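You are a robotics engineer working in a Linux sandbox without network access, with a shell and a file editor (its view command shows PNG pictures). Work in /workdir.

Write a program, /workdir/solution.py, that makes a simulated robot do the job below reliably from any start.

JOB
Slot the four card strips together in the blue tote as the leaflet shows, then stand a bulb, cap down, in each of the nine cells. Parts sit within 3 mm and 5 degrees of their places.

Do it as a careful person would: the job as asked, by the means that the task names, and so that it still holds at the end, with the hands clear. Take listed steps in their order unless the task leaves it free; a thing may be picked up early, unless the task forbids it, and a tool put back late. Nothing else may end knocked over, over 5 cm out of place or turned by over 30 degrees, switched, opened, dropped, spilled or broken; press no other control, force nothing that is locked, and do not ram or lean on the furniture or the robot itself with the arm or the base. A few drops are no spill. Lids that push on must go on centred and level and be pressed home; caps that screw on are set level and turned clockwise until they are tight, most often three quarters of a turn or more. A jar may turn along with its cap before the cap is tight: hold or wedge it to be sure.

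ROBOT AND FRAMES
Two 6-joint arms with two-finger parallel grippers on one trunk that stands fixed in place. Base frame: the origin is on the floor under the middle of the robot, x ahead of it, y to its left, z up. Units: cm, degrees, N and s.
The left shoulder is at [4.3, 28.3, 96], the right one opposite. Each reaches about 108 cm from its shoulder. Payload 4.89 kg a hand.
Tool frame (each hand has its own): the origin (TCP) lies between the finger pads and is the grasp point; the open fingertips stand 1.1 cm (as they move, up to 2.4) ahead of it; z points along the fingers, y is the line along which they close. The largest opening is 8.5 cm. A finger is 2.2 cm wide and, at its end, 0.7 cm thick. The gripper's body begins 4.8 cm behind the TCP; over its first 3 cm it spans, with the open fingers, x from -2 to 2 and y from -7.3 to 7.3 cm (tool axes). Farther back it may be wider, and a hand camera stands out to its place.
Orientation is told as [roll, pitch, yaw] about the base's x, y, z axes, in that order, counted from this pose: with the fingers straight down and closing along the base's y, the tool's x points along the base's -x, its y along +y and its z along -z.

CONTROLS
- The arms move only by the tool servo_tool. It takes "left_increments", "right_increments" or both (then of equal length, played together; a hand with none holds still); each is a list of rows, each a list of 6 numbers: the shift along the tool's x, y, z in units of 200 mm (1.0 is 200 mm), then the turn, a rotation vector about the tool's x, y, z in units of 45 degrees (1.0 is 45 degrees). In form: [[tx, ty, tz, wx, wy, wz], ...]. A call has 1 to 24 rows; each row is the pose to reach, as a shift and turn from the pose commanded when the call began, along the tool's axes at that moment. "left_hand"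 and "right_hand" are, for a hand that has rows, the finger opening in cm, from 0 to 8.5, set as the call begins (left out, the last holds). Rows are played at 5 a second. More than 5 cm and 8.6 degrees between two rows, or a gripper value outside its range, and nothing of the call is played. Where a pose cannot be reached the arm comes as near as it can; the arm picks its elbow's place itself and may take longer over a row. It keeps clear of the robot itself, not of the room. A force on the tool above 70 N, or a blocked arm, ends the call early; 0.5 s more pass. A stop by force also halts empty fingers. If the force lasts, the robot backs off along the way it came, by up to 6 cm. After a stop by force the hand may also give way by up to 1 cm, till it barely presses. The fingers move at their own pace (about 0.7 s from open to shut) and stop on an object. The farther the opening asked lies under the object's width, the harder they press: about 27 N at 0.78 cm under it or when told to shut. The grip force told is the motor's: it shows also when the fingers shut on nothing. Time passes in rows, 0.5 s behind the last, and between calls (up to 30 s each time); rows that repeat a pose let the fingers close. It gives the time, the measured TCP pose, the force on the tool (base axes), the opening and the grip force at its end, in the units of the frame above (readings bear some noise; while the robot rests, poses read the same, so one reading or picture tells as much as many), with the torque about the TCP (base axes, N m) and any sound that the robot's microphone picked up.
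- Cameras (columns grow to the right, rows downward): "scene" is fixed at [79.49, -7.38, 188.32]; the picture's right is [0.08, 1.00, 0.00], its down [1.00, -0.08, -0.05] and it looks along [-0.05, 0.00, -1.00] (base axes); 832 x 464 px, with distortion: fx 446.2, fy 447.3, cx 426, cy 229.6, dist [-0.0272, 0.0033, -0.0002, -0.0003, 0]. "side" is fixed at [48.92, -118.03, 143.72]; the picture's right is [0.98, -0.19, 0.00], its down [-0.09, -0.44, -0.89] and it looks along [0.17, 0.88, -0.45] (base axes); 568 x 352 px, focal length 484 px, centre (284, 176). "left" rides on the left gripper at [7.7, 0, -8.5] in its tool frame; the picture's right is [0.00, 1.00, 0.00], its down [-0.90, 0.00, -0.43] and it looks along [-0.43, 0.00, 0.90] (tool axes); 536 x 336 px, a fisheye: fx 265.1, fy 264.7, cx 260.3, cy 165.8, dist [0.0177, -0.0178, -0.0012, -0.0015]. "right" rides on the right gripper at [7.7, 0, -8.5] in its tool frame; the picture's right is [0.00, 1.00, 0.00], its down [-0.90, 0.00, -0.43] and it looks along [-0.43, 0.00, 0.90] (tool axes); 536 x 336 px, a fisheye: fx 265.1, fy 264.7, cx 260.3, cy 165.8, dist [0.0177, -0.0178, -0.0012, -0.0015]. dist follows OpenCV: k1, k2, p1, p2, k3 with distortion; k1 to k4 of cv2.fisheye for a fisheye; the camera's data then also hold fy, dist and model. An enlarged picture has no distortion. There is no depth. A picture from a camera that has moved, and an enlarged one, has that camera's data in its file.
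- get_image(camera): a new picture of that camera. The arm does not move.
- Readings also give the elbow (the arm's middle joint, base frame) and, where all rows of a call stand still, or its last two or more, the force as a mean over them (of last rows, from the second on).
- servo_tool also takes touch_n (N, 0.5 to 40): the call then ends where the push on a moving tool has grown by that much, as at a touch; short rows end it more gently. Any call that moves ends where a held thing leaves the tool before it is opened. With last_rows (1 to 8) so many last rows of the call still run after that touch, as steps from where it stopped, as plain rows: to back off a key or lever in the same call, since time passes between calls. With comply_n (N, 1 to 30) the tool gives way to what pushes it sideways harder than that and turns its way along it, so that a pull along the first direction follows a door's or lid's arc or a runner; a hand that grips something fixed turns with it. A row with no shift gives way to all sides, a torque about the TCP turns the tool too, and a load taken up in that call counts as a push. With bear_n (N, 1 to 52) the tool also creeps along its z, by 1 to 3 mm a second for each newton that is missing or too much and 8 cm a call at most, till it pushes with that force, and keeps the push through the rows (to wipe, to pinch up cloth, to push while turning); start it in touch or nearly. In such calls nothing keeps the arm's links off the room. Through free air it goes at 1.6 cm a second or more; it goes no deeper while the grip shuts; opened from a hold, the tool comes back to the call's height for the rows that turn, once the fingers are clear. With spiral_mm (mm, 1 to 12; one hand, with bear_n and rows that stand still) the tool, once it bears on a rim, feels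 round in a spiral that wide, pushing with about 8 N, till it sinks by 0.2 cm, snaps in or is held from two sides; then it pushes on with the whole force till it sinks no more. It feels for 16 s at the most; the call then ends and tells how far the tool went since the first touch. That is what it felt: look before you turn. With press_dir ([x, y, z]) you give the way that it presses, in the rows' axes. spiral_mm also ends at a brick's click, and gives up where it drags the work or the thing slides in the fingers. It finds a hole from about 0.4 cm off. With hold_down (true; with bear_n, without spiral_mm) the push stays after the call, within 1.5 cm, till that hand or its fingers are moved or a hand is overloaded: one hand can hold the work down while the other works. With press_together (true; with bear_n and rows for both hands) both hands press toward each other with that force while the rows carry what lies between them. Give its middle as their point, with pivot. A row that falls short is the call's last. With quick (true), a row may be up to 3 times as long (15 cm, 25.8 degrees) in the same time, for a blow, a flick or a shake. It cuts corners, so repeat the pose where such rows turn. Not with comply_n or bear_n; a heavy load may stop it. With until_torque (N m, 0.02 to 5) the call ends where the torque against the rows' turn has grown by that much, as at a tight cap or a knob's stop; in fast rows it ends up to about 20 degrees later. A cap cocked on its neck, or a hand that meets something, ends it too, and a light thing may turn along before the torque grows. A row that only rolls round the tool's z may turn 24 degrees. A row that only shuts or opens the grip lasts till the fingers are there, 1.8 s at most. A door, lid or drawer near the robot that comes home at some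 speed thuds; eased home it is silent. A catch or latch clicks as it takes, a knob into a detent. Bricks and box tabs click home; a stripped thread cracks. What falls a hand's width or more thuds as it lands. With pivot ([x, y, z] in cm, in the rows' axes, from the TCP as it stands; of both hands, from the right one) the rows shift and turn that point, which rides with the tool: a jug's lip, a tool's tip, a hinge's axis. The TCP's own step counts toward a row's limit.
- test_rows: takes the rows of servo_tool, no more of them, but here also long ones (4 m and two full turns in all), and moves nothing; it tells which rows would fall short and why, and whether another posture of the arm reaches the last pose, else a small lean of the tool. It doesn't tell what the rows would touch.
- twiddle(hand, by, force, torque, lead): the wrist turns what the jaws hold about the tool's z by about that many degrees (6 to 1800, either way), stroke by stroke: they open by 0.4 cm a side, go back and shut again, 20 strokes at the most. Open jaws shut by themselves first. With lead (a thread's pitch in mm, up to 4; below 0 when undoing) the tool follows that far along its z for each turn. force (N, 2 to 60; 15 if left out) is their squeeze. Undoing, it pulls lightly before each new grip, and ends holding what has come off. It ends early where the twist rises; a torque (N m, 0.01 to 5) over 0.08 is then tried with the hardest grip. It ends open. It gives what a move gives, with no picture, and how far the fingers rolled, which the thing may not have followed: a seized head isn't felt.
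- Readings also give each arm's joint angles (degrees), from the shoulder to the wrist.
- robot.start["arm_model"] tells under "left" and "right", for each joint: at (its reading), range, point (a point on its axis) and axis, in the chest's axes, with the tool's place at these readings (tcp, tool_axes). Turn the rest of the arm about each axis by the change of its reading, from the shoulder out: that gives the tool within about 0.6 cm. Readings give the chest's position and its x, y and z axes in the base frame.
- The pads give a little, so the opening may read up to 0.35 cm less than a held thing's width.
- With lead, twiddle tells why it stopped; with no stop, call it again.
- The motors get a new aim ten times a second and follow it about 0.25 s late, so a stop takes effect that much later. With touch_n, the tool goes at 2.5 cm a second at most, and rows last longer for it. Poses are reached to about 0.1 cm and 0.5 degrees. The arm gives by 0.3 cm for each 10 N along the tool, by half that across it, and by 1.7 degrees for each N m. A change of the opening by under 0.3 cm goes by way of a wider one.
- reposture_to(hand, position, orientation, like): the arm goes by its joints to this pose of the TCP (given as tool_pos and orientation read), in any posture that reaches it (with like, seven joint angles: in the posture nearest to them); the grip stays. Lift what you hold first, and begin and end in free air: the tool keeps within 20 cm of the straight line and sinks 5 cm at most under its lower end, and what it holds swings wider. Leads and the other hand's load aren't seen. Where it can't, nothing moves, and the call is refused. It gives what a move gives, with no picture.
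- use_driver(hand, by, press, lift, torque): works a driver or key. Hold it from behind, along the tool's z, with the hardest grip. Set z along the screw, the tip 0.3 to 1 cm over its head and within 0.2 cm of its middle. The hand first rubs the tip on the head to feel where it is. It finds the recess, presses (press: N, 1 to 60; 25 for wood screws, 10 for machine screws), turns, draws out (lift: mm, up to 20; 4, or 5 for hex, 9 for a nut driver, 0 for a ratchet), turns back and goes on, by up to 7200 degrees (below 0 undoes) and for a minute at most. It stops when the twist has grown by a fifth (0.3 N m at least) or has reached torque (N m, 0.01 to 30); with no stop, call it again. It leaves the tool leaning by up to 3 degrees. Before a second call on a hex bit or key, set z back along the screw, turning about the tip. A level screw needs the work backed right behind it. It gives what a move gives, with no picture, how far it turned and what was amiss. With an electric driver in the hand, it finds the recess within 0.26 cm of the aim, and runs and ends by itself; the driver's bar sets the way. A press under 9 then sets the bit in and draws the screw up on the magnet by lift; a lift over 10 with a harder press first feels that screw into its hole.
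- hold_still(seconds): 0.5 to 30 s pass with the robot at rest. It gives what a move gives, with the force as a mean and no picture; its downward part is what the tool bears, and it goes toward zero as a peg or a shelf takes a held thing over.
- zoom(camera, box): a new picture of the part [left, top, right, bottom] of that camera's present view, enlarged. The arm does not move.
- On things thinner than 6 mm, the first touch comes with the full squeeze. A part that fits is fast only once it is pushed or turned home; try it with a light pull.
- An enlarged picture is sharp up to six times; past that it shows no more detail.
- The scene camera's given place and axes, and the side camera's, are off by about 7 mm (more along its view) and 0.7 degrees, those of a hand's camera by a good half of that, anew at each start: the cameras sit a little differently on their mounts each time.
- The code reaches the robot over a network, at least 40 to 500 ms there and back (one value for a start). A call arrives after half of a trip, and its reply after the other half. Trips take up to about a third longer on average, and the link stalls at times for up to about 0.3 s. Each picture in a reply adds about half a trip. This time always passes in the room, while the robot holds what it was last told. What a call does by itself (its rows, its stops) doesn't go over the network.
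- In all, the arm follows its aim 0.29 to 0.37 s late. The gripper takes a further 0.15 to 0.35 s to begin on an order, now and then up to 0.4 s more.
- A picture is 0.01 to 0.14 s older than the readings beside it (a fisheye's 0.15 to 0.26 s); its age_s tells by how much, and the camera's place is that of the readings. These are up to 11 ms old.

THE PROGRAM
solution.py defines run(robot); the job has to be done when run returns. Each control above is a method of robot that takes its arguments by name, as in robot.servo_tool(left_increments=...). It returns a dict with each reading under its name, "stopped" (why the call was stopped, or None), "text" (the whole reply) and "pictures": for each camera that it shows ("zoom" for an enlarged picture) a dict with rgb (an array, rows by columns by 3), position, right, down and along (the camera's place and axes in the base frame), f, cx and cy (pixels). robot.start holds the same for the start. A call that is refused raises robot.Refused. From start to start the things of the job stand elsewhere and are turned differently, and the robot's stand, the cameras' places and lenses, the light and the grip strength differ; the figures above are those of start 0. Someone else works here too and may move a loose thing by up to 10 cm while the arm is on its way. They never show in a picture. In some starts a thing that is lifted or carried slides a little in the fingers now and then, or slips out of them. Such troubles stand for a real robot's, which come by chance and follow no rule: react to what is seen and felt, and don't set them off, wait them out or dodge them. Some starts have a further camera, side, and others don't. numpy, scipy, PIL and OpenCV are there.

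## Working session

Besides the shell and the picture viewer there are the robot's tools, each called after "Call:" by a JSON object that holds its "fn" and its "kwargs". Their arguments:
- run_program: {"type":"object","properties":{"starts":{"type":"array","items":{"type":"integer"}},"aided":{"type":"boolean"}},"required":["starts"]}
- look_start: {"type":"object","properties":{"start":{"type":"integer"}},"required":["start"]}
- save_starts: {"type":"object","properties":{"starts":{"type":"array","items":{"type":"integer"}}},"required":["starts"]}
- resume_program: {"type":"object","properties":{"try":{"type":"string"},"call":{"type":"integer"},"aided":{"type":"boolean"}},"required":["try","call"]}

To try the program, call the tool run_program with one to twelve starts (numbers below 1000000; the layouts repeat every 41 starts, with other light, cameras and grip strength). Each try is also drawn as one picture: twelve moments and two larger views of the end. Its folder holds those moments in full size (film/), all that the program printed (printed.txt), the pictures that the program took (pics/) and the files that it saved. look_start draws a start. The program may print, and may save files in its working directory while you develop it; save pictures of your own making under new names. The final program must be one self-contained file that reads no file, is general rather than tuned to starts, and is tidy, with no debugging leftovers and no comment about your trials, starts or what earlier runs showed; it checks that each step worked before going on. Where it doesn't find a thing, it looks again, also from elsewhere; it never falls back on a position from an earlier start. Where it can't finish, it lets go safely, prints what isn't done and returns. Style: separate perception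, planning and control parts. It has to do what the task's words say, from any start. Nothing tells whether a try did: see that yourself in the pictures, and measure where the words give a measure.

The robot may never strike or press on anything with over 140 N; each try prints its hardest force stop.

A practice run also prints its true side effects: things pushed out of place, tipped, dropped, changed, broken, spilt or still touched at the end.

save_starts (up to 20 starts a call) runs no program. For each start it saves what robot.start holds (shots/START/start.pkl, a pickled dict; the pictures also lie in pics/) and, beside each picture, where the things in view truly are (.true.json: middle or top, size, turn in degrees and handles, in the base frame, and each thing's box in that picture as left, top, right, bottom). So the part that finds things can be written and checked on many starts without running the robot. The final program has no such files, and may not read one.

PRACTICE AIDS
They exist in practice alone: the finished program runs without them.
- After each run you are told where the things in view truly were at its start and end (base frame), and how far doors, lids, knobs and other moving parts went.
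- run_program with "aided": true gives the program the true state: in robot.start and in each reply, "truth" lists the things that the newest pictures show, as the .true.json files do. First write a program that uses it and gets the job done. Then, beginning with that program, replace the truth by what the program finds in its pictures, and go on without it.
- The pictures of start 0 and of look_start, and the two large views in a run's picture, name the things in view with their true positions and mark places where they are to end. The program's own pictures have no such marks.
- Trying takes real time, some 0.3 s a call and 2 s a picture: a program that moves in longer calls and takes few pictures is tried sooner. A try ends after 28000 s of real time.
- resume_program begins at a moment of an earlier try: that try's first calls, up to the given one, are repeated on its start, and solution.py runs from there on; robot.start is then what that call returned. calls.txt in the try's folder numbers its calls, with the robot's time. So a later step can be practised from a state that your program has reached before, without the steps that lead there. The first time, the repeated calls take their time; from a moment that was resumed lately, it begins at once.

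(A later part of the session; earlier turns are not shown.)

```bash
cd /workdir; cat src/e_reach.py
```

```text
# ======================================================================================
# Planning: where the arms reach, and the room that they need
# ======================================================================================

SIDE = {'left': 1, 'right': -1}
UPPER_ARM, FOREARM, ARM_OFFSET, WRIST_OFFSET, TOOL_LENGTH = 42.5, 39.2, 13.4, 10.0, 24.2
JOINT_LIMITS = np.array([[-150, -80, 8, -30, 20, -170], [55, 100, 158, 240, 160, 170]])
DOWN = np.diag([-1.0, 1.0, -1.0, 1.0])
CAMERA = frame(np.c_[Y, unit([-0.9, 0, -0.43]), unit([-0.43, 0, 0.9])], [7.7, 0, -8.5])
WIDE_OPEN = 8.5


def opposite(hand):
    return HANDS[1 - HANDS.index(hand)]


def shoulder(hand):
    return np.array([6.0, 42.0 * SIDE[hand], 96.0])


def bearings(radians):
    """The level direction at each bearing, and the one to the left of it."""
    out = np.stack([np.cos(radians), np.sin(radians), 0 * radians], -1)
    return out, np.cross(Z, out)


def joints(hand, poses):
    """The six joint angles for poses of the tool, and how much farther the arm could stretch."""
    side, x, z = SIDE[hand], poses[..., :3, 0], poses[..., :3, 2]
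    wrist = place(poses) - TOOL_LENGTH * z - shoulder(hand)
    aside = np.arcsin(np.clip(ARM_OFFSET / np.hypot(wrist[..., 0], wrist[..., 1]), -1, 1))
    bearing = np.arctan2(wrist[..., 1], wrist[..., 0]) + side * aside
    out, left = bearings(bearing)
    link = unit(np.cross(z, left))
    end = wrist - WRIST_OFFSET * link
    ahead, above = np.sum(end * out, -1), end[..., 2]
    length = np.hypot(ahead, above)
    elbow = np.arccos(np.clip((length ** 2 - UPPER_ARM ** 2 - FOREARM ** 2) / (2 * UPPER_ARM * FOREARM), -1, 1))
    lift = np.arctan2(ahead, above) - np.arctan2(FOREARM * np.sin(elbow), UPPER_ARM + FOREARM * np.cos(elbow))
    nod = lift + elbow - np.arctan2(-link[..., 2], np.sum(link * out, -1))
    swing = np.pi / 2 + side * np.arcsin(np.clip(np.sum(z * left, -1), -1, 1))
    roll = side * np.arctan2(np.sum(np.cross(z, link) * x, -1), -np.sum(link * x, -1))
    angles = np.degrees(np.stack([-side * bearing, lift, elbow, nod, swing, roll], -1))
    return angles, UPPER_ARM + FOREARM - length


def linkage(hand, angles):
    """The tool's pose at these joint angles, and balls that cover the arm."""
    side = SIDE[hand]
    base, lift, bend, nod, swing, roll = np.moveaxis(np.radians(angles)[..., None], -2, 0)
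    out, left = bearings(-side * base[..., 0])
    inward = -side * left
    elbow = shoulder(hand) + UPPER_ARM * (np.sin(lift) * out + np.cos(lift) * Z)
    end = elbow + FOREARM * (np.sin(lift + bend) * out + np.cos(lift + bend) * Z)
    link = np.cos(lift + bend - nod) * out - np.sin(lift + bend - nod) * Z
    corner = end + ARM_OFFSET * inward
    wrist = corner + WRIST_OFFSET * link
    z = np.sin(swing) * np.cross(left, link) + np.cos(swing) * inward
    x = np.sin(side * roll) * np.cross(z, link) - np.cos(roll) * link
    limbs = [(shoulder(hand) + 14 * inward, elbow + 14 * inward, 6.5, 5), (elbow, elbow + 7 * inward, 7.0, 2),
             (elbow, end, 4.8, 8), (end - 2 * inward, corner, 4.6, 4), (corner - 2 * link, wrist, 4.6, 3),
             (wrist - 2 * z, wrist + 4 * z, 4.6, 2)]
    balls = [np.concatenate([a + share * (b - a), 0 * roll + radius], -1)
             for a, b, radius, count in limbs for share in np.linspace(0, 1, count)]
    return frame(np.stack([x, np.cross(z, x), z], -1), wrist + TOOL_LENGTH * z), np.stack(balls, -2)


def reachable(hand, poses, spare=0.4):
    angles, slack = joints(hand, poses)
    return (slack > spare) & np.all((angles > JOINT_LIMITS[0]) & (angles < JOINT_LIMITS[1]), axis=-1)


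def fingertip(opening):
    """How far the fingertips stand ahead of the TCP."""
    return np.sqrt(5.7 ** 2 - (opening / 2 - 0.52) ** 2) - 3.25


def finger_balls(opening):
    """Balls in the tool's frame that cover the two fingers."""
    tip, pad = fingertip(opening), opening / 2
    finger = [(x, pad + 0.35, tip - 0.35, 0.35) for x in (-0.75, 0, 0.75)]
    for x in (-1, 1):
        finger += [(0.45 * x, pad + 0.65, tip - back, 0.65) for back in (1.3, 2.2, 3.1)]
        finger += [(0.75 * x, pad + 0.95, tip - back, 0.35) for back in (1.0, 1.7)]
    return np.vstack([finger, np.multiply(finger, [1, -1, 1, 1])])


def hand_balls(opening):
    """Balls in the tool's frame that cover the gripper and its camera."""
    tip, pad = fingertip(opening), opening / 2
    links = [(0, 5.3, tip - 9, 1.9), (0, 2, -7, 2.3)]
    for x in (-1, 1):
        links += [(x, pad + 1.2, tip - 4.4, 0.95), (x, pad + 2.7, tip - 4.9, 0.95), (0.8 * x, pad / 2 + 4.2, tip - 6.8, 1.3)]
    body = [(0, 0, -11, 4.0), (0, 0, -15, 4.0), (0, 0, -19, 4.2), (-4.4, 0, -10.2, 2.6),
            (8.2, 0, -9.8, 2.4), (5.2, 0, -12, 2.2)]
    return np.vstack([finger_balls(opening), links, np.multiply(links, [1, -1, 1, 1]), body])


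def rider_balls(opening, load=None):
    """Balls in the tool's frame that cover the hand and its load."""
    cargo = [Solids(balls=load.balls()).moved(load.pose).balls] if load else []
    return np.vstack([hand_balls(opening)] + cargo)


def body_balls(hand, poses, riders):
    """The balls of the arm, and of what rides with the tool, for a pose or a stack of poses."""
    centres = apply(poses, riders[:, :3])
    radii = np.broadcast_to(riders[:, 3:], centres.shape[:-1] + (1,))
    return np.concatenate([linkage(hand, joints(hand, poses)[0])[1], np.concatenate([centres, radii], -1)], -2)


def room(hand, poses, riders, solids):
    """The least gap between the solids and an arm with its riders; -9 where it does not reach."""
    gaps = np.full(poses.shape[:-2], -9.0)
    good = reachable(hand, poses)
    if good.any():
        balls = body_balls(hand, poses[good], riders)
        gaps[good] = (solids.distance(balls[..., :3], balls[..., 3] + 4.0) - balls[..., 3]).min(-1)
    return gaps


def effort(hand, start, poses):
    """Roughly how many seconds it takes to get from one pose to each of the others."""
    change = np.abs(joints(hand, poses)[0] - joints(hand, start)[0])
    return np.maximum(change.max(-1) / 40, gap(start, poses) / 20)


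def straight(a, b):
    step = untwist(inverse(a) @ b)
    return between(a, b, int(max(np.linalg.norm(step[:3]) / 0.8, np.linalg.norm(step[3:]) / 1.6)) + 1)


def swept(hand, a, b, direct):
    """The way from a to b with the joints turning evenly, or with the TCP kept on a direct line."""
    first, last = joints(hand, a)[0], joints(hand, b)[0]
    steps = int(max(np.abs(last - first).sum() / 2, gap(a, b) / 0.8)) + 1
    shares = np.arange(1, steps + 1)[:, None] / steps
    path = linkage(hand, first + shares * (last - first))[0]
    return frame(path[:, :3, :3], place(a) + shares * (place(b) - place(a))) if direct else path


def backed(poses, distance):
    return poses @ shift(-distance * Z)


def lifted(poses, distance):
    return shift(distance * Z) @ poses


def raised(hand, pose, height):
    """The pose lifted to a height, and drawn toward the shoulder as far as the reach demands."""
    if place(pose)[2] >= height:
        return pose
    inward = unit((shoulder(hand) - place(pose)) * [1, 1, 0])
    poses = shift(np.outer(np.arange(0, 12, 0.5), inward) + (height - place(pose)[2]) * Z) @ pose
    return poses[np.argmax(reachable(hand, poses, 0.8))]


def plan_arch(hand, start, goal, riders, solids, margin=2.2):
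    """The lowest clear way between two poses, or None. A long way passes above a standing bulb's height."""
    ends = np.stack([start, goal])
    balls = body_balls(hand, ends, riders)
    end_room = (solids.distance(balls[..., :3], balls[..., 3] + 4.0) - balls[..., 3]).min(-1)
    lowest = min(place(start)[2], place(goal)[2])
    for height in [lowest] + [h for h in (86, 88, 90, 91.5, 93, 95, 98, 102, 107, 114, 122) if h > lowest + 0.5]:
        a, b = raised(hand, start, height), raised(hand, goal, height)
        bottom = (apply(np.stack([a, b]), riders[:, :3])[..., 2] - riders[:, 3]).min()
        if bottom < TABLE + 10.3 and np.linalg.norm(place(a - b)[:2]) > 6:
            continue
        for direct in (True, False):
            path = np.concatenate([straight(start, a), swept(hand, a, b, direct), straight(b, goal)])
            away = np.stack([gap(path, end) + angle(path[:, :3, 0], end[:3, 0]) / 6 for end in ends], -1)
            needed = np.minimum(margin, (end_room - 0.15 + 0.2 * np.maximum(away - 4, 0)).min(-1))
            jumps = np.abs(np.diff(joints(hand, path)[0], axis=0)).max()
            checked = (np.arange(len(path)) % 2 == 0) & (away[:, 0] > 1)
            if jumps < 30 and np.all(room(hand, path[checked], riders, solids) >= needed[checked]):
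                return path
    return None


def plan_route(hand, start, goal, riders, solids):
    """A clear way between two poses, if need be a tighter one or one with a detour; or None."""
    for margin in (2.2, 1.0, 0.2):
        path = plan_arch(hand, start, goal, riders, solids, margin)
        if path is not None:
            return path
    vias = np.array([via for end in (start, goal) for via in (backed(end, 10), *shift(12 * circle(6)) @ end)])
    for via in vias[room(hand, vias, riders, solids) > 2.2]:
        first = plan_arch(hand, start, via, riders, solids, 1.0)
        second = None if first is None else plan_arch(hand, via, goal, riders, solids, 1.0)
        if second is not None:
            return np.concatenate([first, second])
    return None


def tool_turns(leans, yaws=12):
    """Poses of a tool that points down or leans to some side, at each turn about its own axis."""
    axes = circle(12)
    tilts = np.concatenate([turn(axes, np.full(12, lean))[:12 if lean else 1] for lean in leans])
    return (tilts[:, None] @ turn(Z, np.arange(yaws) * 360 / yaws) @ DOWN).reshape(-1, 4, 4)


def viewpoints(target, distances, leans=(0, 15, 30, 45)):
    """Poses of the tool whose camera has the target a little above the middle of its picture."""
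    sights = apply(CAMERA, np.outer(distances, unit([0, -0.12, 1])))
    return (shift(target) @ tool_turns(leans)[:, None] @ shift(-sights)).reshape(-1, 4, 4)


def parked(hand):
    """A pose beside the table that leaves the table in sight and within the other arm's reach."""
    return standing(36, 60 * SIDE[hand], 0, 104) @ DOWN
```

```bash
cd /workdir; cat src/f_plans.py
```

```text
# ======================================================================================
# Planning: the world, and how to take things and put them
# ======================================================================================

class World:
    """What is known of the things on the table."""

    def __init__(self):
        self.tote = self.carrier = self.holder = self.leaflet = None
        self.strips, self.bulbs = [], []
        self.grooves, self.cells = set(), set()
        self.spots = np.zeros((0, 3))
        self.surveyed = False

    def leaflet_solids(self):
        return self.leaflet.solids() if self.leaflet else Solids()

    def contents(self, without=None, bulbs=True):
        """The solids of the strips and bulbs, loose or home."""
        things = self.strips + [Strip(key[0], self.tote.groove(key)) for key in sorted(self.grooves)]
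        if bulbs:
            things += self.bulbs + [Bulb(self.tote.seat(cell)) for cell in sorted(self.cells)]
        return sum((thing.solids() for thing in things if thing is not without), Solids())

    def things(self, without=None, bulbs=True):
        stands = filter(None, (self.tote, self.carrier, self.holder, self.leaflet))
        return sum((thing.solids() for thing in stands), self.contents(without, bulbs))

    def solids(self, without=None, bulbs=True):
        """The table and all that is on it."""
        return self.things(without, bulbs) + Solids([box([42, -150, 60], [200, 150, TABLE])])

    def less(self, strip):
        """The world as it will be once a strip is taken away."""
        other = copy.copy(self)
        other.strips = [one for one in self.strips if one is not strip]
        return other

    def known_colours(self):
        """The solids of the known things whose colour is like a strip's."""
        return sum((thing.solids() for thing in (self.holder, self.leaflet) if thing), self.contents())

    def missing_strips(self):
        """How many strips of each colour are neither home nor found."""
        return (collections.Counter(key[0] for key in Tote.GROOVES if key not in self.grooves)
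                - collections.Counter(strip.colour for strip in self.strips))

    def move_tote(self, found):
        """Take over a new pose of the tote, whose two ends look alike."""
        if self.tote and found.pose[:3, 0] @ self.tote.pose[:3, 0] < 0:
            found.pose = found.pose @ turn(Z, 180)
        self.tote = found

    def remove(self, thing):
        (self.strips if isinstance(thing, Strip) else self.bulbs).remove(thing)

    def add_bulb(self, bulb):
        """Note a bulb as filling a cell, or as loose."""
        for cell in Tote.CELLS:
            if gap(bulb.pose, self.tote.seat(cell)) < 0.45 and bulb.lean() < 4.5:
                self.cells.add(cell)
                return
        self.bulbs.append(bulb)

    def sort_bulbs(self, bulbs):
        self.bulbs, self.cells = [], set()
        for bulb in bulbs:
            self.add_bulb(bulb)

    def left_to_do(self):
        counts = ((len(Tote.GROOVES) - len(self.grooves), 'strips to slot in'),
                  (len(Tote.CELLS) - len(self.cells), 'cells to fill'))
        return ' and '.join(f'{count} {what}' for count, what in counts if count)

    def obstacles(self, without=None):
        """Until all things are found, a layer as high as any of them covers the table."""
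        layer = [] if self.surveyed else [box([42, -150, TABLE], [200, 150, TABLE + 9.5])]
        return self.solids(without) + Solids(layer)

    def open_grooves(self):
        """The grooves whose turn it is: the white strips go in before the brown ones."""
        left = [key for key in Tote.GROOVES if key not in self.grooves]
        return [key for key in left if key[0] == left[0][0]]

    def open_cells(self):
        """The empty cells, the farthest first, so that a leaning hand passes over empty ones."""
        return sorted((cell for cell in Tote.CELLS if cell not in self.cells),
                      key=lambda cell: -np.linalg.norm(place(self.tote.seat(cell)) - shoulder('right')))

    def free_sockets(self, hand):
        """The carrier's empty sockets, the nearest first."""
        seats = {cell: place(self.carrier.seat(cell)) for cell in Tray.CELLS if self.carrier}
        return sorted((cell for cell, seat in seats.items()
                       if all(bulb.solids().distance(seat - np.outer([0, 4], Z)).min() > 3.5 for bulb in self.bulbs)),
                      key=lambda cell: np.linalg.norm(seats[cell] - shoulder(hand)))

    def free_spots(self, hand, near, without=None):
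        """Clear places on the table within easy reach, the nearest first."""
        reach = np.linalg.norm((self.spots - shoulder(hand))[:, :2], axis=1)
        clear = np.min([self.things(without).distance(self.spots + Z * z) for z in (1, 6)], axis=0)
        cost = np.linalg.norm(self.spots - near, axis=1) / 10 - 1.5 * clear + np.abs(reach - 70) / 8
        good = np.flatnonzero((clear > 7) & (reach > 50) & (reach < 86))
        return self.spots[good][best_apart(shift(self.spots[good]), -cost[good], 5, 9.0)]


Pinch = collections.namedtuple('Pinch', 'opening span slack')  # slack: how much sooner the tips may meet a support
Take = collections.namedtuple('Take', 'hand thing grasp pinch')
Put = collections.namedtuple('Put', 'tray key poses')
Nudge = collections.namedtuple('Nudge', 'hand tool way bears')

FACES, EDGES = Pinch(3.0, Strip.THICK, 0.0), Pinch(7.4, Strip.HEIGHT, 0.9)
GLOBE, TIGHT_GLOBE = Pinch(6.5, 2 * Bulb.RADIUS, 0.0), Pinch(5.7, 2 * Bulb.RADIUS, 0.0)
STRIP_RELEASE, BULB_RELEASE = 1.8, 5.25
BACK_OFF = 8.0


def held(thing, tool):
    """A thing in the frame of the tool that holds it, where the pads have centred and squared it."""
    pose = inverse(tool) @ thing.pose
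    if isinstance(thing, Bulb):
        x = unit(np.cross(Y, pose[:3, 2]))
        return thing.at(frame(np.c_[x, np.cross(pose[:3, 2], x), pose[:3, 2]], place(pose)))
    across = pose[:3, np.argmax(np.abs(pose[1, :3]))]
    across = across * np.sign(across[1])
    pose = shift(Z) @ turn(unit(np.cross(across, Y)), angle(across, Y)) @ shift(-Z) @ pose
    return thing.at(frame(pose[:3, :3], place(pose) * [1, 0, 1]))


def freeing_lift(thing, solids):
    """How far a thing has to be lifted to be clear of what it stood in."""
    lifts, balls = np.arange(3.0, 8.5), thing.balls()
    gaps = (solids.distance(apply(shift(np.outer(lifts, Z)) @ thing.pose, balls[:, :3])) - balls[:, 3]).min(1)
    return lifts[np.argmax(gaps > 0.4)]


def take_room(hand, tools, pinch, solids, lift):
    """The least room for open fingers that come up to each pose along their axis, shut, and then lift."""
    steps = np.stack([backed(tools, distance) for distance in (pinch.slack, 1.5, 3.5, BACK_OFF)])
    gaps = room(hand, steps, hand_balls(pinch.opening), solids)
    gaps[-1] -= 1.0
    shutting = np.vstack([finger_balls(opening) for opening in (pinch.span, (pinch.span + pinch.opening) / 2)])
    gaps[0] = np.minimum(gaps[0], room(hand, steps[0], shutting, solids) + 0.2)
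    return np.where(reachable(hand, tools) & reachable(hand, lifted(tools, lift), 0.2), gaps.min(0), -9.0)


def put_room(hand, tools, opening, solids, rise):
    """The least room for fingers that come straight down to each pose, open, and draw back."""
    steps = np.stack([tools, lifted(tools, 1.2), lifted(tools, 3), lifted(tools, rise), backed(tools, 1.2), backed(tools, 4)])
    return room(hand, steps, hand_balls(opening), solids).min(0)


def plan_set_down(hand, load, start, world):
    """Poses of the tool in which its load just meets a clear place of the table, the best first."""
    balls, turns = rider_balls(0, load)[-len(load.balls()):], tool_turns((0, 20, 40))
    drop = (apply(turns, balls[:, :3])[..., 2] - balls[:, 3]).min(1)
    poses = np.array([shift(spot - np.outer(drop, Z)) @ turns for spot in world.free_spots(hand, place(start))]).reshape(-1, 4, 4)
    poses = poses[reachable(hand, poses) & (room(hand, lifted(poses, 1.5), rider_balls(WIDE_OPEN, load), world.solids()) > 1)]
    return poses[np.argsort(place(poses)[:, 2] + angle(poses[:, :3, 2], -Z) / 20 + 0.3 * effort(hand, start, poses))]


# ---- strips

def face_grasps(leans, offsets=(0.0,), depth=3.35, rolls=(0,)):
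    """Tool poses in a strip's frame that pinch its faces, with the fingertips so deep below its top edge."""
    return np.array([shift([offset, 0, (Strip.HEIGHT - depth) / 2]) @ turn(X, roll) @ turn(Y, lean) @ turn(Z, yaw)
                     for offset, roll, lean, yaw in itertools.product(offsets, rolls, leans, (0, 180))]
                    ) @ backed(DOWN, fingertip(0) - depth / 2)


def edge_grasps(leans, offsets):
    """Tool poses in a strip's frame that reach just past one of its faces and span its width."""
    return np.array([shift(offset * X) @ turn(X, side) @ turn(Y, lean) @ turn(Z, yaw)
                     for offset, side, lean, yaw in itertools.product(offsets, (90, -90), leans, (0, 180))]
                    ) @ backed(DOWN, fingertip(EDGES.opening) - 0.6)


def slides_freely(strip, way, solids):
    """Whether a strip can be shifted this way without running into anything."""
    shares = np.linspace(0, 1, int(np.linalg.norm(way) / 0.2) + 2)
    gaps = solids.distance(apply(shift(np.outer(shares, way)) @ strip.pose, strip.grid(0.4)), 0.5)
    return np.sum(np.any(gaps[1:] < -0.05, axis=0) & (gaps[0] > 0.25)) < 3


def insertion(strip, groove, end):
    """The poses by which a strip enters its grooves, from hovering to home.

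    It has hardly any play along its length. So one corner goes in first, well short of its wall,
    and is then laid against the wall, which leaves all the play to the other corner."""
    corner = np.array([end * strip.half[0], 0, -strip.half[2]])
    rim = Tote.HEIGHT - Tote.FLOOR
    steps = [(-0.25, rim + 2.4, 5), (-0.25, rim - 1.2, 5), (0.13, rim - 1.2, 5), (0.22, rim - 1.2, 0),
             (0.04, rim - 1.5, 0), (0.04, 0, 0)]
    return np.array([groove @ shift(corner + [end * out, 0, up]) @ turn(Y, end * pitch) @ shift(-corner)
                     for out, up, pitch in steps])


def plan_strip_put(hand, load, start, world):
    """The best way into an open groove for a held strip, and its cost; or None."""
    puts = [Put(world.tote, key, insertion(load, world.tote.groove(key) @ turn(Z, flip), end))
            for key in world.open_grooves() if key[0] == load.colour for flip in (0, 180) for end in (-1, 1)]
    if not puts:
        return None
    tools = np.array([put.poses for put in puts]) @ inverse(load.pose)
    gaps = room(hand, np.concatenate([tools, backed(tools[:, -1:], 4)], axis=1), hand_balls(STRIP_RELEASE), world.solids())
    reach = np.array([np.linalg.norm(place(put.poses[-1]) - shoulder(hand)) for put in puts])
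    costs = (0.1 * effort(hand, start, tools[:, 0]) - 0.1 * reach + angle(-tools[:, -1, :3, 2], Z) / 25
             + np.maximum(2 - joints(hand, tools)[1].min(1), 0))
    costs[gaps.min(1) < 0.25] = np.inf
    return (puts[np.argmin(costs)], costs.min()) if np.isfinite(costs.min()) else None


def plan_strip_take(strips, starts, world):
    """The best way to take one of the strips such that the same hand can put it in; or None."""
    free, options = [strip for strip in strips if slides_freely(strip, 7 * Z, world.solids(strip))], []
    for leans, offsets in (((0, 10, -10), (0,)), ((20, -20, 30, -30, 40, -40), (0,)), ((0, 15, -15, 30, -30), (-1.5, 1.5, -7, 7))):
        grasps = face_grasps(leans, offsets)
        for strip, hand in itertools.product(free, HANDS):
            tools = strip.pose @ grasps
            gaps = take_room(hand, tools, FACES, world.solids(strip), 6.0)
            for k in np.flatnonzero(gaps > 0.25):
                put = plan_strip_put(hand, strip.at(inverse(grasps[k])), tools[k], world.less(strip))
                if put:
                    cost = put[1] + 0.1 * effort(hand, starts[hand], tools[k]) + 0.02 * gap(strip.pose, world.tote.pose)
                    cost += np.maximum(2 - joints(hand, tools[k])[1], 0) - 0.03 * SIDE[hand] * place(strip.pose)[1]
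                    options.append((cost, Take(hand, strip, grasps[k], FACES)))
        if options:
            return min(options, key=lambda option: option[0])[1]
    return None


def plan_hand_over(giver, load, span, starts, world):
    """The pose in which a hand holds a strip out, and a grasp by which the other can put it in; or None."""
    taker, solids = opposite(giver), world.solids()
    grasps = face_grasps((0, 15, -15, 30, -30), (0, 1.5, -1.5, 7, -7))
    fingers, own = hand_balls(FACES.opening), Solids(balls=hand_balls(min(span + 2, WIDE_OPEN)))
    apart = (own.distance(apply(load.pose @ grasps, fingers[:, :3])) - fingers[:, 3]).min(1)
    puts = [plan_strip_put(taker, load.at(inverse(grasp)), starts[taker], world) if clear > 1.2 else None
            for grasp, clear in zip(grasps, apart)]
    usable = [k for k, put in enumerate(puts) if put]
    if not usable:
        return None
    grasps, grasp_costs = grasps[usable], np.array([puts[k][1] for k in usable]) - 0.5 * np.minimum(apart[usable], 4)
    spots = table_grid(8.0, TABLE + 19, (54, -16), (80, 25))
    offers = (shift(spots)[:, None] @ tool_turns((15, 30, 45, 60, 75), 24)).reshape(-1, 4, 4)
    offers = offers[reachable(giver, offers, 2) & reachable(giver, backed(offers, BACK_OFF))]
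    tools = (offers @ load.pose)[:, None] @ grasps
    beneath = place(offers @ load.pose) * [1, 1, 0] + (TABLE + 5) * Z
    offer_costs = ((angle(offers[:, :3, 2], -Z) / 40) ** 2 + 0.1 * effort(giver, starts[giver], offers)
                   - 0.15 * world.things().distance(beneath, 13.0))
    costs = offer_costs[:, None] + grasp_costs + (angle(tools[..., :3, 2], -Z) / 40) ** 2
    costs[~reachable(taker, tools, 2)] = np.inf
    for k, j in zip(*np.unravel_index(np.argsort(costs, axis=None)[:3000:5], costs.shape)):
        riders = rider_balls(span, load)
        if np.isfinite(costs[k, j]) and room(giver, offers[k], riders, solids) > 3:
            others = Solids(balls=body_balls(giver, np.stack([offers[k], backed(offers[k], 6)]), hand_balls(span)))
            if take_room(taker, tools[k, j], FACES, solids + others, 0.0) > 1.2:
                return offers[k], grasps[j]
    return None


def rescues(strip, world, least_room):
    """All the ways to get hold of a strip that lies or leans anyhow, the firmest and roomiest first."""
    if not slides_freely(strip, 7 * Z, world.solids(strip)):
        return []
    leans, offsets = (0, 20, -20, 40, -40), (0, 1.5, -1.5, 7, -7, 9.5, -9.5)
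    kinds = [(FACES, turn(X, over) @ face_grasps(leans, offsets, depth, (roll,)), over / 120 + abs(roll) / 25 + 3 / depth)
             for over in (0, 180) for depth in (3.35, 2.0, 1.1) for roll in (0, 25, -25)]
    kinds += [(EDGES, edge_grasps((lean,), (6.5, -6.5, 8.5, -8.5, 10, -10, 0)), 2.5 + abs(lean) / 12) for lean in (0, 15, -15, 30, -30)]
    options = []
    for (pinch, grasps, cost), hand in itertools.product(kinds, HANDS):
        grasps = grasps[(strip.pose @ grasps)[:, 2, 2] < -0.2]
        tools = strip.pose @ grasps
        gaps = take_room(hand, tools, pinch, world.solids(strip), 6.0)
        costs = cost - np.minimum(gaps, 1.0) + (angle(tools[:, :3, 2], -Z) / 50) ** 2 + np.abs(place(grasps)[:, 0]) / 12
        options += [(costs[k], Take(hand, strip, grasps[k], pinch)) for k in np.flatnonzero(gaps > least_room)]
    return [take for _, take in sorted(options, key=lambda option: option[0])]


def plan_strip_rescue(strip, starts, world):
    """The best way to take a stray strip such that it can be put in, at once or by the other hand; or None."""
    rest = world.less(strip)
    for take in rescues(strip, world, 0.25)[:12]:
        tool = strip.pose @ take.grasp
        load = held(strip, tool)
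        if plan_strip_put(take.hand, load, tool, rest) or plan_hand_over(take.hand, load, take.pinch.span, {**starts, take.hand: tool}, rest):
            return take
    return None


def nudge_points(strip, way):
    """Where fingertips come down to shift a strip this way, and whether they bear on what is there:
    behind its rear edge, or else on its face if it lies flat."""
    points = apply(strip.pose, strip.grid(0.4))
    offsets = points - place(strip.pose)
    rear = points[np.argmin(offsets @ way + 0.3 * np.abs(offsets @ np.cross(Z, way)) + 99 * (np.abs(offsets @ np.cross(Z, way)) > 1))]
    behind = rear - 1.7 * way
    spots = [(behind - depth * Z, False) for depth in (1.2, 0.6) if behind[2] - depth > TABLE + 0.4]
    spots += [(behind * [1, 1, 0] + TABLE * Z, True)] if behind[2] < TABLE + 1.2 else []
    return spots + ([(place(strip.pose), True)] if abs(strip.pose[2, 1]) > 0.96 else [])


def plan_nudge(strip, world, earlier):
    """How to shift a strip with the shut fingertips to where it can be taken; or None.

    What was tried earlier at this place is left out."""
    solids, turns = world.solids(strip), tool_turns((0, 15, 30)) @ backed(np.eye(4), fingertip(0))
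    tried = [unit(way) for middle, way in earlier if np.linalg.norm(middle - place(strip.pose)) < 1.0]
    ways = [way for way in apply(turn(Z, heading(strip.pose)), circle(8)) if all(angle(way, other) > 20 for other in tried)]
    options = []
    for distance, way in itertools.product((3.0, 5.0, 7.5, 11.0), ways):
        moved = strip.at(shift(distance * way) @ strip.pose)
        if options and distance > options[0][0] + 3:
            break
        if not slides_freely(strip, distance * way, solids) or not rescues(moved, world.less(strip), 0.4):
            continue
        for (spot, bears), hand in itertools.product(nudge_points(strip, way), HANDS):
            on_face = np.array_equal(spot, place(strip.pose))
            stroke = (distance + (0 if on_face else 0.8)) * way
            tools = lifted(shift(spot) @ turns, 0.7 * bears)
            coming = room(hand, np.stack([lifted(tools, rise) for rise in (0, 2, 4, BACK_OFF)]), hand_balls(0),
                          solids if on_face else world.solids())
            going = room(hand, shift(np.outer(np.linspace(0, 1, 10), stroke))[:, None] @ tools, hand_balls(0), solids)
            gaps = np.minimum(coming.min(0), going.min(0))
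            costs = distance + 4 * on_face + angle(tools[:, :3, 2], -Z) / 12 - 2 * np.minimum(gaps, 1) - 2 * np.abs(tools[:, :3, 0] @ way)
            costs += 3 * np.abs(np.sin(np.radians(2 * angle(way, strip.pose[:3, 0]))))
            best = np.argmin(np.where(gaps > 0.25, costs, np.inf))
            if gaps[best] > 0.25:
                options.append((distance, costs[best], Nudge(hand, tools[best], stroke, bears)))
    return min(options, key=lambda option: option[1])[2] if options else None


# ---- bulbs

BULB_LEANS = {'cell': (0, 10, 20, 30, 38), 'stand': (0, 15, 30, 40, 48, 54, 59, 64, 70), 'lay': (80, 65, 95, 50, 110, 125)}


def globe_grasp(lean):
    """The tool's pose in a bulb's frame; it leans about the line along which the fingers close."""
    return backed(turn(Y, lean) @ DOWN, 1.25)


def bulb_targets(kind, hand, near, world, without):
    """For each place of this kind: its tray, its cell, and the poses that a bulb may have there."""
    if kind == 'cell':
        yaws = np.add.outer([0, 90, 180, 270], [33, 38, 43, 47, 52, 57]).ravel()
        return [(world.tote, cell, world.tote.seat(cell) @ turn(Z, yaws)) for cell in world.open_cells()]
    spots, yaws = world.free_spots(hand, near, without), turn(Z, np.arange(0, 360, 15))
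    if kind == 'stand':
        return ([(world.carrier, cell, world.carrier.seat(cell) @ yaws) for cell in world.free_sockets(hand)]
                + [(None, None, shift(spot + Z * Bulb.FOOT) @ yaws) for spot in spots])
    targets = []
    for spot in spots:
        outward = np.degrees(np.arctan2(*(spot - shoulder(hand))[1::-1])) - 12 * SIDE[hand]
        lying = turn(Z, outward + np.array([-20, 0, 20]))[:, None] @ turn(Y, -78) @ turn(Z, np.array([0, 180]))
        targets.append((None, None, shift(spot + Z * Bulb.RADIUS) @ lying.reshape(-1, 4, 4)))
    return targets


def plan_bulb_put(kind, hand, load, start, world, without=None, first=False):
    """The best way to put a held bulb in a cell, or to stand or lay it elsewhere; or None."""
    solids, in_cell = world.solids(without), kind == 'cell'
    for tray, cell, poses in bulb_targets(kind, hand, place(start), world, without)[:1 if first else None]:
        tools, rise = poses @ inverse(load.pose), 9.0 if in_cell else 5.5
        gaps = put_room(hand, tools, BULB_RELEASE if in_cell else GLOBE.opening, solids, rise)
        costs = 0.1 * effort(hand, start, tools) - 6 * np.minimum(gaps, 0.3 if in_cell else 1.5)
        costs += np.maximum(1.5 - joints(hand, lifted(tools, rise))[1], 0)
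        costs[gaps < (0.0 if in_cell else 0.8)] = np.inf
        if np.isfinite(costs.min()):
            best = poses[np.argmin(costs)]
            return Put(tray, cell, np.stack([lifted(best, rise), best]))
    return None


def plan_bulb_take(bulb, kind, starts, world, least_room, first=False):
    """The best way to take a bulb such that the same hand can put it in a place of this kind; or None."""
    solids, yaws = world.solids(bulb), turn(Z, np.arange(0, 360, 10))
    hands = sorted(HANDS, key=lambda hand: np.linalg.norm(place(bulb.pose) - shoulder(hand)) + 12 * SIDE[hand])
    for size, hand in itertools.product(BULB_LEANS[kind], hands):
        options = []
        for lean, pinch in itertools.product({size, -size}, (GLOBE, TIGHT_GLOBE)):
            grasps = yaws @ globe_grasp(lean)
            tools = bulb.pose @ grasps
            gaps = take_room(hand, tools, pinch, solids, 3.0)
            costs = 0.1 * effort(hand, starts[hand], tools) - np.minimum(gaps, 1.5) + 2 * np.abs(tools[:, 2, 1]) - pinch.opening
            costs[gaps < least_room] = np.inf
            if np.isfinite(costs.min()):
                options.append((costs.min(), Take(hand, bulb, grasps[np.argmin(costs)], pinch)))
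        for _, take in sorted(options, key=lambda option: option[0]):
            tool = bulb.pose @ take.grasp
            if plan_bulb_put(kind, hand, held(bulb, tool), tool, world, bulb, first):
                return take
    return None


def plan_next_bulb(starts, world):
    """How to take the next bulb: lying and far ones first, and straight to a cell where that can be done."""
    bulbs = sorted(world.bulbs, key=lambda bulb: -bulb.lean() - np.linalg.norm(place(bulb.pose) - shoulder('right')))
    ways = (('cell', True), ('cell', False), ('stand', False), ('lay', False))
    for least_room, (kind, first), bulb in itertools.product((0.6, 0.2, -0.1), ways, bulbs):
        take = plan_bulb_take(bulb, kind, starts, world, least_room, first)
        if take:
            return take
    return None
```

```bash
cd /workdir; cat src/g_control.py src/h_survey.py
```

```text
# ======================================================================================
# Control: the arms and the cameras
# ======================================================================================

class Setback(Exception):
    """A step went otherwise than planned."""


class Arm:
    """One arm: its latest readings, the pose that it was last told, and what it holds."""
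    ROW_UNITS = np.array([20.0, 20.0, 20.0, 45.0, 45.0, 45.0])

    def __init__(self, robot, hand):
        self.robot, self.hand, self.partner = robot, hand, None
        self.load, self.pinch = None, None
        self.heard_fall = False
        self.read(robot.start)
        self.aim = self.pose
        self.opening = min(self.width, WIDE_OPEN)

    def read(self, reply):
        rotation = Rotation.from_euler('xyz', reply[self.hand + '_orientation'], degrees=True).as_matrix()
        self.pose = frame(rotation, reply[self.hand + '_tool_pos']) @ DOWN
        self.width = reply[self.hand + '_gripper_width']
        self.force = np.array(reply[self.hand + '_contact_force'])
        self.heard_fall |= 'thud' in reply.get('text', '')

    def carried(self):
        """The load in the base frame."""
        return self.load.at(self.pose @ self.load.pose)

    def holds(self):
        """Whether the fingers are as far apart as the thing that they pinch is wide."""
        return -min(0.55 * self.pinch.span, 0.55) < self.width - self.pinch.span < min(0.5 * self.pinch.span, 0.35)

    def riders(self, with_load=True):
        return rider_balls(np.clip(max(self.opening, self.width), 0, WIDE_OPEN), self.load if with_load else None)

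    def solids(self, with_load=True):
        return Solids(balls=body_balls(self.hand, self.pose, self.riders(with_load)))

    def play(self, poses, **options):
        """One call of the servo. Returns why it stopped early, or None."""
        rows = untwist(inverse(self.aim) @ poses) / self.ROW_UNITS
        try:
            reply = self.robot.servo_tool(**{self.hand + '_increments': rows.tolist()}, **options)
        except self.robot.Refused as refusal:
            raise Setback(f'a move was refused: {refusal}') from refusal
        self.read(reply)
        self.partner.read(reply)
        off_course = gap(self.pose, poses[-1]) > 1.5
        self.aim = self.pose if reply['stopped'] or off_course or 'bear_n' in options else poses[-1]
        for arm in (self, self.partner):
            if arm.load and (not arm.holds() or 'left the tool' in (reply['stopped'] or '')):
                arm.load = None
                raise Setback(f'the {arm.hand} hand lost what it held')
        return reply['stopped'] or ('it fell short' if off_course else None)

    def follow(self, path, step=4.0, rest=0, touch=None):
        """Follow a dense path in rows of the given length. Returns whether it ended at a touch."""
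        steps = untwist(inverse(np.concatenate([[self.aim], path[:-1]])) @ path)
        done = np.cumsum(np.maximum(np.linalg.norm(steps[:, :3], axis=1) / step,
                                    np.linalg.norm(steps[:, 3:], axis=1) / min(7.8, 5 * step)) + 1e-6)
        count = int(np.ceil(done[-1]))
        marks = np.arange(1, count + 1) * done[-1] / count
        index = np.searchsorted(done, marks - 1e-9)
        behind = (done[index] - marks) / np.diff(done, prepend=0)[index]
        rows = path[index] @ twist(untwist(inverse(twist(steps[index]))) * behind[:, None])
        chunks = np.array_split(rows, -(-count // 20))
        chunks[-1] = np.concatenate([chunks[-1], np.repeat(rows[-1:], rest, axis=0)])
        for chunk in chunks:
            stopped = self.play(chunk, **({'touch_n': touch} if touch else {}))
            if stopped and touch and 'force' in stopped:
                return True
            if stopped:
                raise Setback(f'the {self.hand} arm stopped: {stopped}')
        return False

    def move(self, *goals, step=2.0, rest=0, touch=None):
        """Go through the poses in straight lines."""
        path = np.concatenate([straight(a, b) for a, b in zip((self.aim,) + goals, goals)])
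        return self.follow(path, step, rest, touch)

    def grip(self, opening):
        if abs(opening - self.opening) > 0.1:
            self.opening = opening
            self.play(self.aim[None], **{self.hand + '_hand': float(opening)})

    def seize(self, thing, pinch):
        """Shut the fingers on a thing, and take it as the load if they hold."""
        self.pinch = pinch
        self.grip(max(pinch.span - 1.0, 0.0))
        if not self.holds():
            self.grip(pinch.opening)
            raise Setback('the fingers did not get hold')
        self.load = held(thing, self.pose)

    def release(self, opening):
        self.load = None
        self.grip(opening)


class Rig:
    """Both arms and all cameras, moving among the things of a world."""

    def __init__(self, robot, world):
        self.robot, self.world = robot, world
        self.arms = {hand: Arm(robot, hand) for hand in HANDS}
        self.mounts = {camera: np.zeros(6) for camera in HANDS + ('scene',)}
        self.chance = np.random.default_rng(0)
        for hand, arm in self.arms.items():
            arm.partner = self.arms[opposite(hand)]

    def aims(self):
        return {hand: arm.aim for hand, arm in self.arms.items()}

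    def heard_fall(self):
        return any(arm.heard_fall for arm in self.arms.values())

    def loads(self):
        return sum((arm.carried().solids() for arm in self.arms.values() if arm.load), Solids())

    def view(self, picture, camera):
        view = View(picture, self.mounts[camera])
        view.blockers = sum((arm.solids(with_load=False) for arm in self.arms.values()), Solids())
        return view

    def look(self, camera):
        return self.view(self.robot.get_image(camera=camera)['pictures'][camera], camera)

    def zoom(self, camera, view, points, border=8):
        """An enlarged picture of the part of a view that holds these points."""
        pixels = view.project(points)
        corners = np.clip([pixels.min(0) - border, pixels.max(0) + border], 0, view.size - 1)
        reply = self.robot.zoom(camera=camera, box=corners.astype(int).ravel().tolist())
        return self.view(reply['pictures']['zoom'], camera)

    def obstacles(self, arm):
        other = arm.partner.solids()
        other.balls[:, 3] += 1.0
        return self.world.obstacles() + other

    def park(self, arm):
        """Take an empty hand off the table, if there is a clear way."""
        if arm.load is None and gap(arm.aim, parked(arm.hand)) > 1:
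            route = plan_route(arm.hand, arm.aim, parked(arm.hand), arm.riders(), self.obstacles(arm))
            if route is not None:
                arm.follow(route, 4.8)

    def make_way(self, arm, poses):
        """Park the other arm if this one would come near it."""
        if room(arm.hand, poses, arm.riders(), arm.partner.solids()).min() < 3.0:
            self.park(arm.partner)

    def travel(self, arm, goal):
        """Go to a pose by the lowest clear way."""
        lowest = plan_arch(arm.hand, arm.aim, goal, arm.riders(), self.world.obstacles())
        self.make_way(arm, goal[None] if lowest is None else lowest)
        route = plan_route(arm.hand, arm.aim, goal, arm.riders(), self.obstacles(arm))
        if route is None:
            raise Setback(f'no clear way for the {arm.hand} arm')
        arm.follow(route, 3.0 if arm.load else 4.5, rest=3)

    def look_from(self, arm, poses, merits, keep_out=Solids()):
        """Take a picture from the pose with the most merit that the arm gets to readily."""
        if room(arm.hand, arm.aim, hand_balls(WIDE_OPEN), self.obstacles(arm)) > 1.0:
            arm.grip(WIDE_OPEN)
        merits = merits - 0.1 * effort(arm.hand, arm.aim, poses)
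        merits[room(arm.hand, poses, arm.riders(), self.obstacles(arm) + keep_out) < 2.5] = -np.inf
        for k in np.argsort(-merits)[:12]:
            if np.isfinite(merits[k]) and np.allclose(poses[k], arm.aim):
                return self.look(arm.hand)
            route = plan_arch(arm.hand, arm.aim, poses[k], arm.riders(), self.obstacles(arm)) if np.isfinite(merits[k]) else None
            if route is not None:
                arm.follow(route, 4.5, rest=3)
                return self.look(arm.hand)
        return None

    def look_around(self, arm, target, distance, count, steep=50):
        """Pictures of a place from several sides, with the camera turned differently in each."""
        self.park(arm.partner)
        poses = viewpoints(target, [distance])
        eyes = poses @ CAMERA
        sights = unit(place(eyes) - target)
        base = 0.3 * self.chance.random(len(poses)) - np.maximum(angle(sights, Z) - (90 - steep), 0) / 10
        views = []
        for _ in range(count):
            news = [np.minimum(angle(eyes[:, :3, 0], view.pose[:3, 0]) / 80, 1)
                    + np.minimum(angle(sights, place(view.pose) - target) / 45, 1) for view in views]
            view = self.look_from(arm, poses, base + np.min(news, axis=0) if views else base)
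            views += [view] if view else []
        return views

    def watch(self, worker, target, coming):
        """Pictures of a hand's work: its own, and the other hand's from the side of its pads.

        The other hand keeps out of the way of the poses that are coming."""
        arm = worker.partner
        poses = np.concatenate([[arm.aim], viewpoints(target, [22, 28, 35])])
        eyes = poses @ CAMERA
        sights = target - place(eyes)
        aside = 90 - np.abs(90 - angle(sights, worker.aim[:3, 1]))
        merits = (-np.maximum(aside, 35) / 15 - np.linalg.norm(sights, axis=1) / 12
                  - np.maximum(angle(sights, eyes[:, :3, 2]) - 22, 0) / 4
                  - 4 * (worker.solids(with_load=False) + self.world.solids()).hide(place(eyes), target, 1.0))
        merits[0] += 0.6
        keep_out = body_balls(worker.hand, coming, worker.riders()).reshape(-1, 4) + [0, 0, 0, 1.0]
        side = self.look_from(arm, poses, merits, Solids(balls=keep_out))
        if side is None:
            self.make_way(worker, coming)
        return [self.look(worker.hand), side or self.look('scene')]


# ======================================================================================
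# Control: looking for the things
# ======================================================================================

class Scout:
    """Takes the pictures that keep the world up to date."""

    def __init__(self, rig):
        self.rig, self.world = rig, rig.world
        self.calibrated = False

    def views_of(self, target, distance, count, steep=50):
        """Pictures of a place from the free hand nearest to it."""
        views = []
        for arm in sorted(self.rig.arms.values(), key=lambda arm: np.linalg.norm(target - shoulder(arm.hand))):
            if arm.load is None and len(views) < count:
                views += self.rig.look_around(arm, target, distance, count - len(views), steep)
        return views

    def sweep(self):
        """Pictures of the whole table from the hands."""
        return [view for y in (40, 12, -12, -40) for view in self.views_of(np.array([80, y, TABLE]), 45, 1, 65)]

    def survey(self):
        """Find everything anew."""
        world, rig = self.world, self.rig
        world.surveyed = False
        for arm in rig.arms.values():
            rig.park(arm)
        scene = rig.look('scene')
        world.leaflet = world.leaflet or find_standing(Leaflet(None), [scene], range(-60, 61, 10))
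        tote_views = self.locate_tote(scene)
        loaded = any(arm.load for arm in rig.arms.values())
        for arm in rig.arms.values():
            arm.heard_fall = loaded
        if not loaded:
            self.locate_stands(scene)
            self.locate_strips(scene, tote_views)
            self.locate_bulbs(scene, tote_views)
        world.surveyed = True

    def locate_tote(self, scene):
        """Find the tote exactly. Returns the close pictures of it."""
        world = self.world
        contents = world.contents() + self.rig.loads()
        for attempt in range(3):
            if attempt or world.tote is None:
                found = find_tote(self.sweep() if attempt == 2 else [self.rig.look('scene') if attempt else scene])
                if found is None:
                    continue
                world.move_tote(found)
                contents = world.contents() + self.rig.loads()
            middle = place(world.tote.pose) + 3 * Z
            if not self.calibrated:
                views = [view for arm in self.rig.arms.values() for view in self.rig.look_around(arm, middle, 30, 3)]
                self.calibrated = calibrate(world.tote, views, scene, self.rig.mounts)
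                if self.calibrated:
                    return views
            else:
                views = self.views_of(middle, 30, 2, 55)
                if fit(world.tote, views, flat(2, 4), (1.5, 0.8, 0.4, 0.2, 0.12), contents) > 0.55:
                    return views
        raise Setback('the tote was not found')

    def locate_stands(self, scene):
        world = self.world
        if world.leaflet:
            fit(world.leaflet, [scene], flat(2, 3), (3, 2, 1))
        world.carrier = find_standing(Carrier(None), [scene], range(-45, 45, 10))
        if world.carrier:
            fit(world.carrier, [scene], flat(1, 5), (1.5, 1, 0.5, 0.3))
        world.spots = find_spots(scene)

    def locate_strips(self, scene, tote_views):
        """Find each strip: home, in the holder, or astray."""
        world = self.world
        world.strips = [strip for strip in world.strips if not strip.stray]
        for key in Tote.GROOVES:
            if key not in world.grooves and is_home(Strip(key[0], world.tote.groove(key)), tote_views, world.solids()):
                world.grooves.add(key)
        if not world.open_grooves():
            return
        holder_views = self.search_holder(scene)
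        if world.holder:
            self.search_strays(place(world.holder.pose), holder_views + [scene])
        for colour in world.missing_strips():
            for middle in stray_patches(colour, scene, world) + [place(world.tote.pose)]:
                if world.missing_strips()[colour]:
                    self.search_strays(middle, self.views_of(middle + 2 * Z, 32, 3, 40) + [scene])

    def search_holder(self, scene):
        """Find the holder and the strips that stand in it. Returns the close pictures of it."""
        world = self.world
        rough = find_holder([scene]) or world.holder or find_holder(self.sweep())
        if rough is None:
            return []
        views = self.views_of(place(rough.pose) + 4 * Z, 30, 4, 45)
        if world.holder is None or not still_there(world.holder, views, world.contents()):
            world.holder, world.strips = align_holder(find_holder(views) or rough, views), []
        world.strips += find_racked_strips(views + [scene], world)
        return views

    def search_strays(self, middle, views):
        for colour in list(self.world.missing_strips().elements()):
            strip = find_stray_strip(colour, middle, views, self.world)
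            self.world.strips += [strip] if strip else []

    def locate_bulbs(self, scene, tote_views):
        world = self.world
        views = [scene]
        middle = place((world.carrier or world.tote).pose) + 3 * Z
        views += self.views_of(middle, 48, 2, 55)
        if world.carrier:
            fit(world.carrier, views, flat(1, 3), (0.5, 0.3, 0.2))
        world.sort_bulbs(find_bulbs(views + tote_views[-2:], world))
        if len(world.bulbs) + len(world.cells) < len(Tote.CELLS):
            views += self.sweep()
            world.sort_bulbs(find_bulbs(views + tote_views[-2:], world))

    def look_closer(self, bulb):
        """Find the bulbs around one of them anew, from near by."""
        middle = place(bulb.pose)
        views = self.views_of(middle, 24, 2, 45)
        found = find_bulbs(views, self.world, middle[:2] - 9, middle[:2] + 9)
        near = [one for one in found if gap(one.pose, bulb.pose) < 3]
        if not near:
            raise Setback('a bulb is not where it seemed to be')
        bulb.pose, bulb.sure = near[0].pose, True
```

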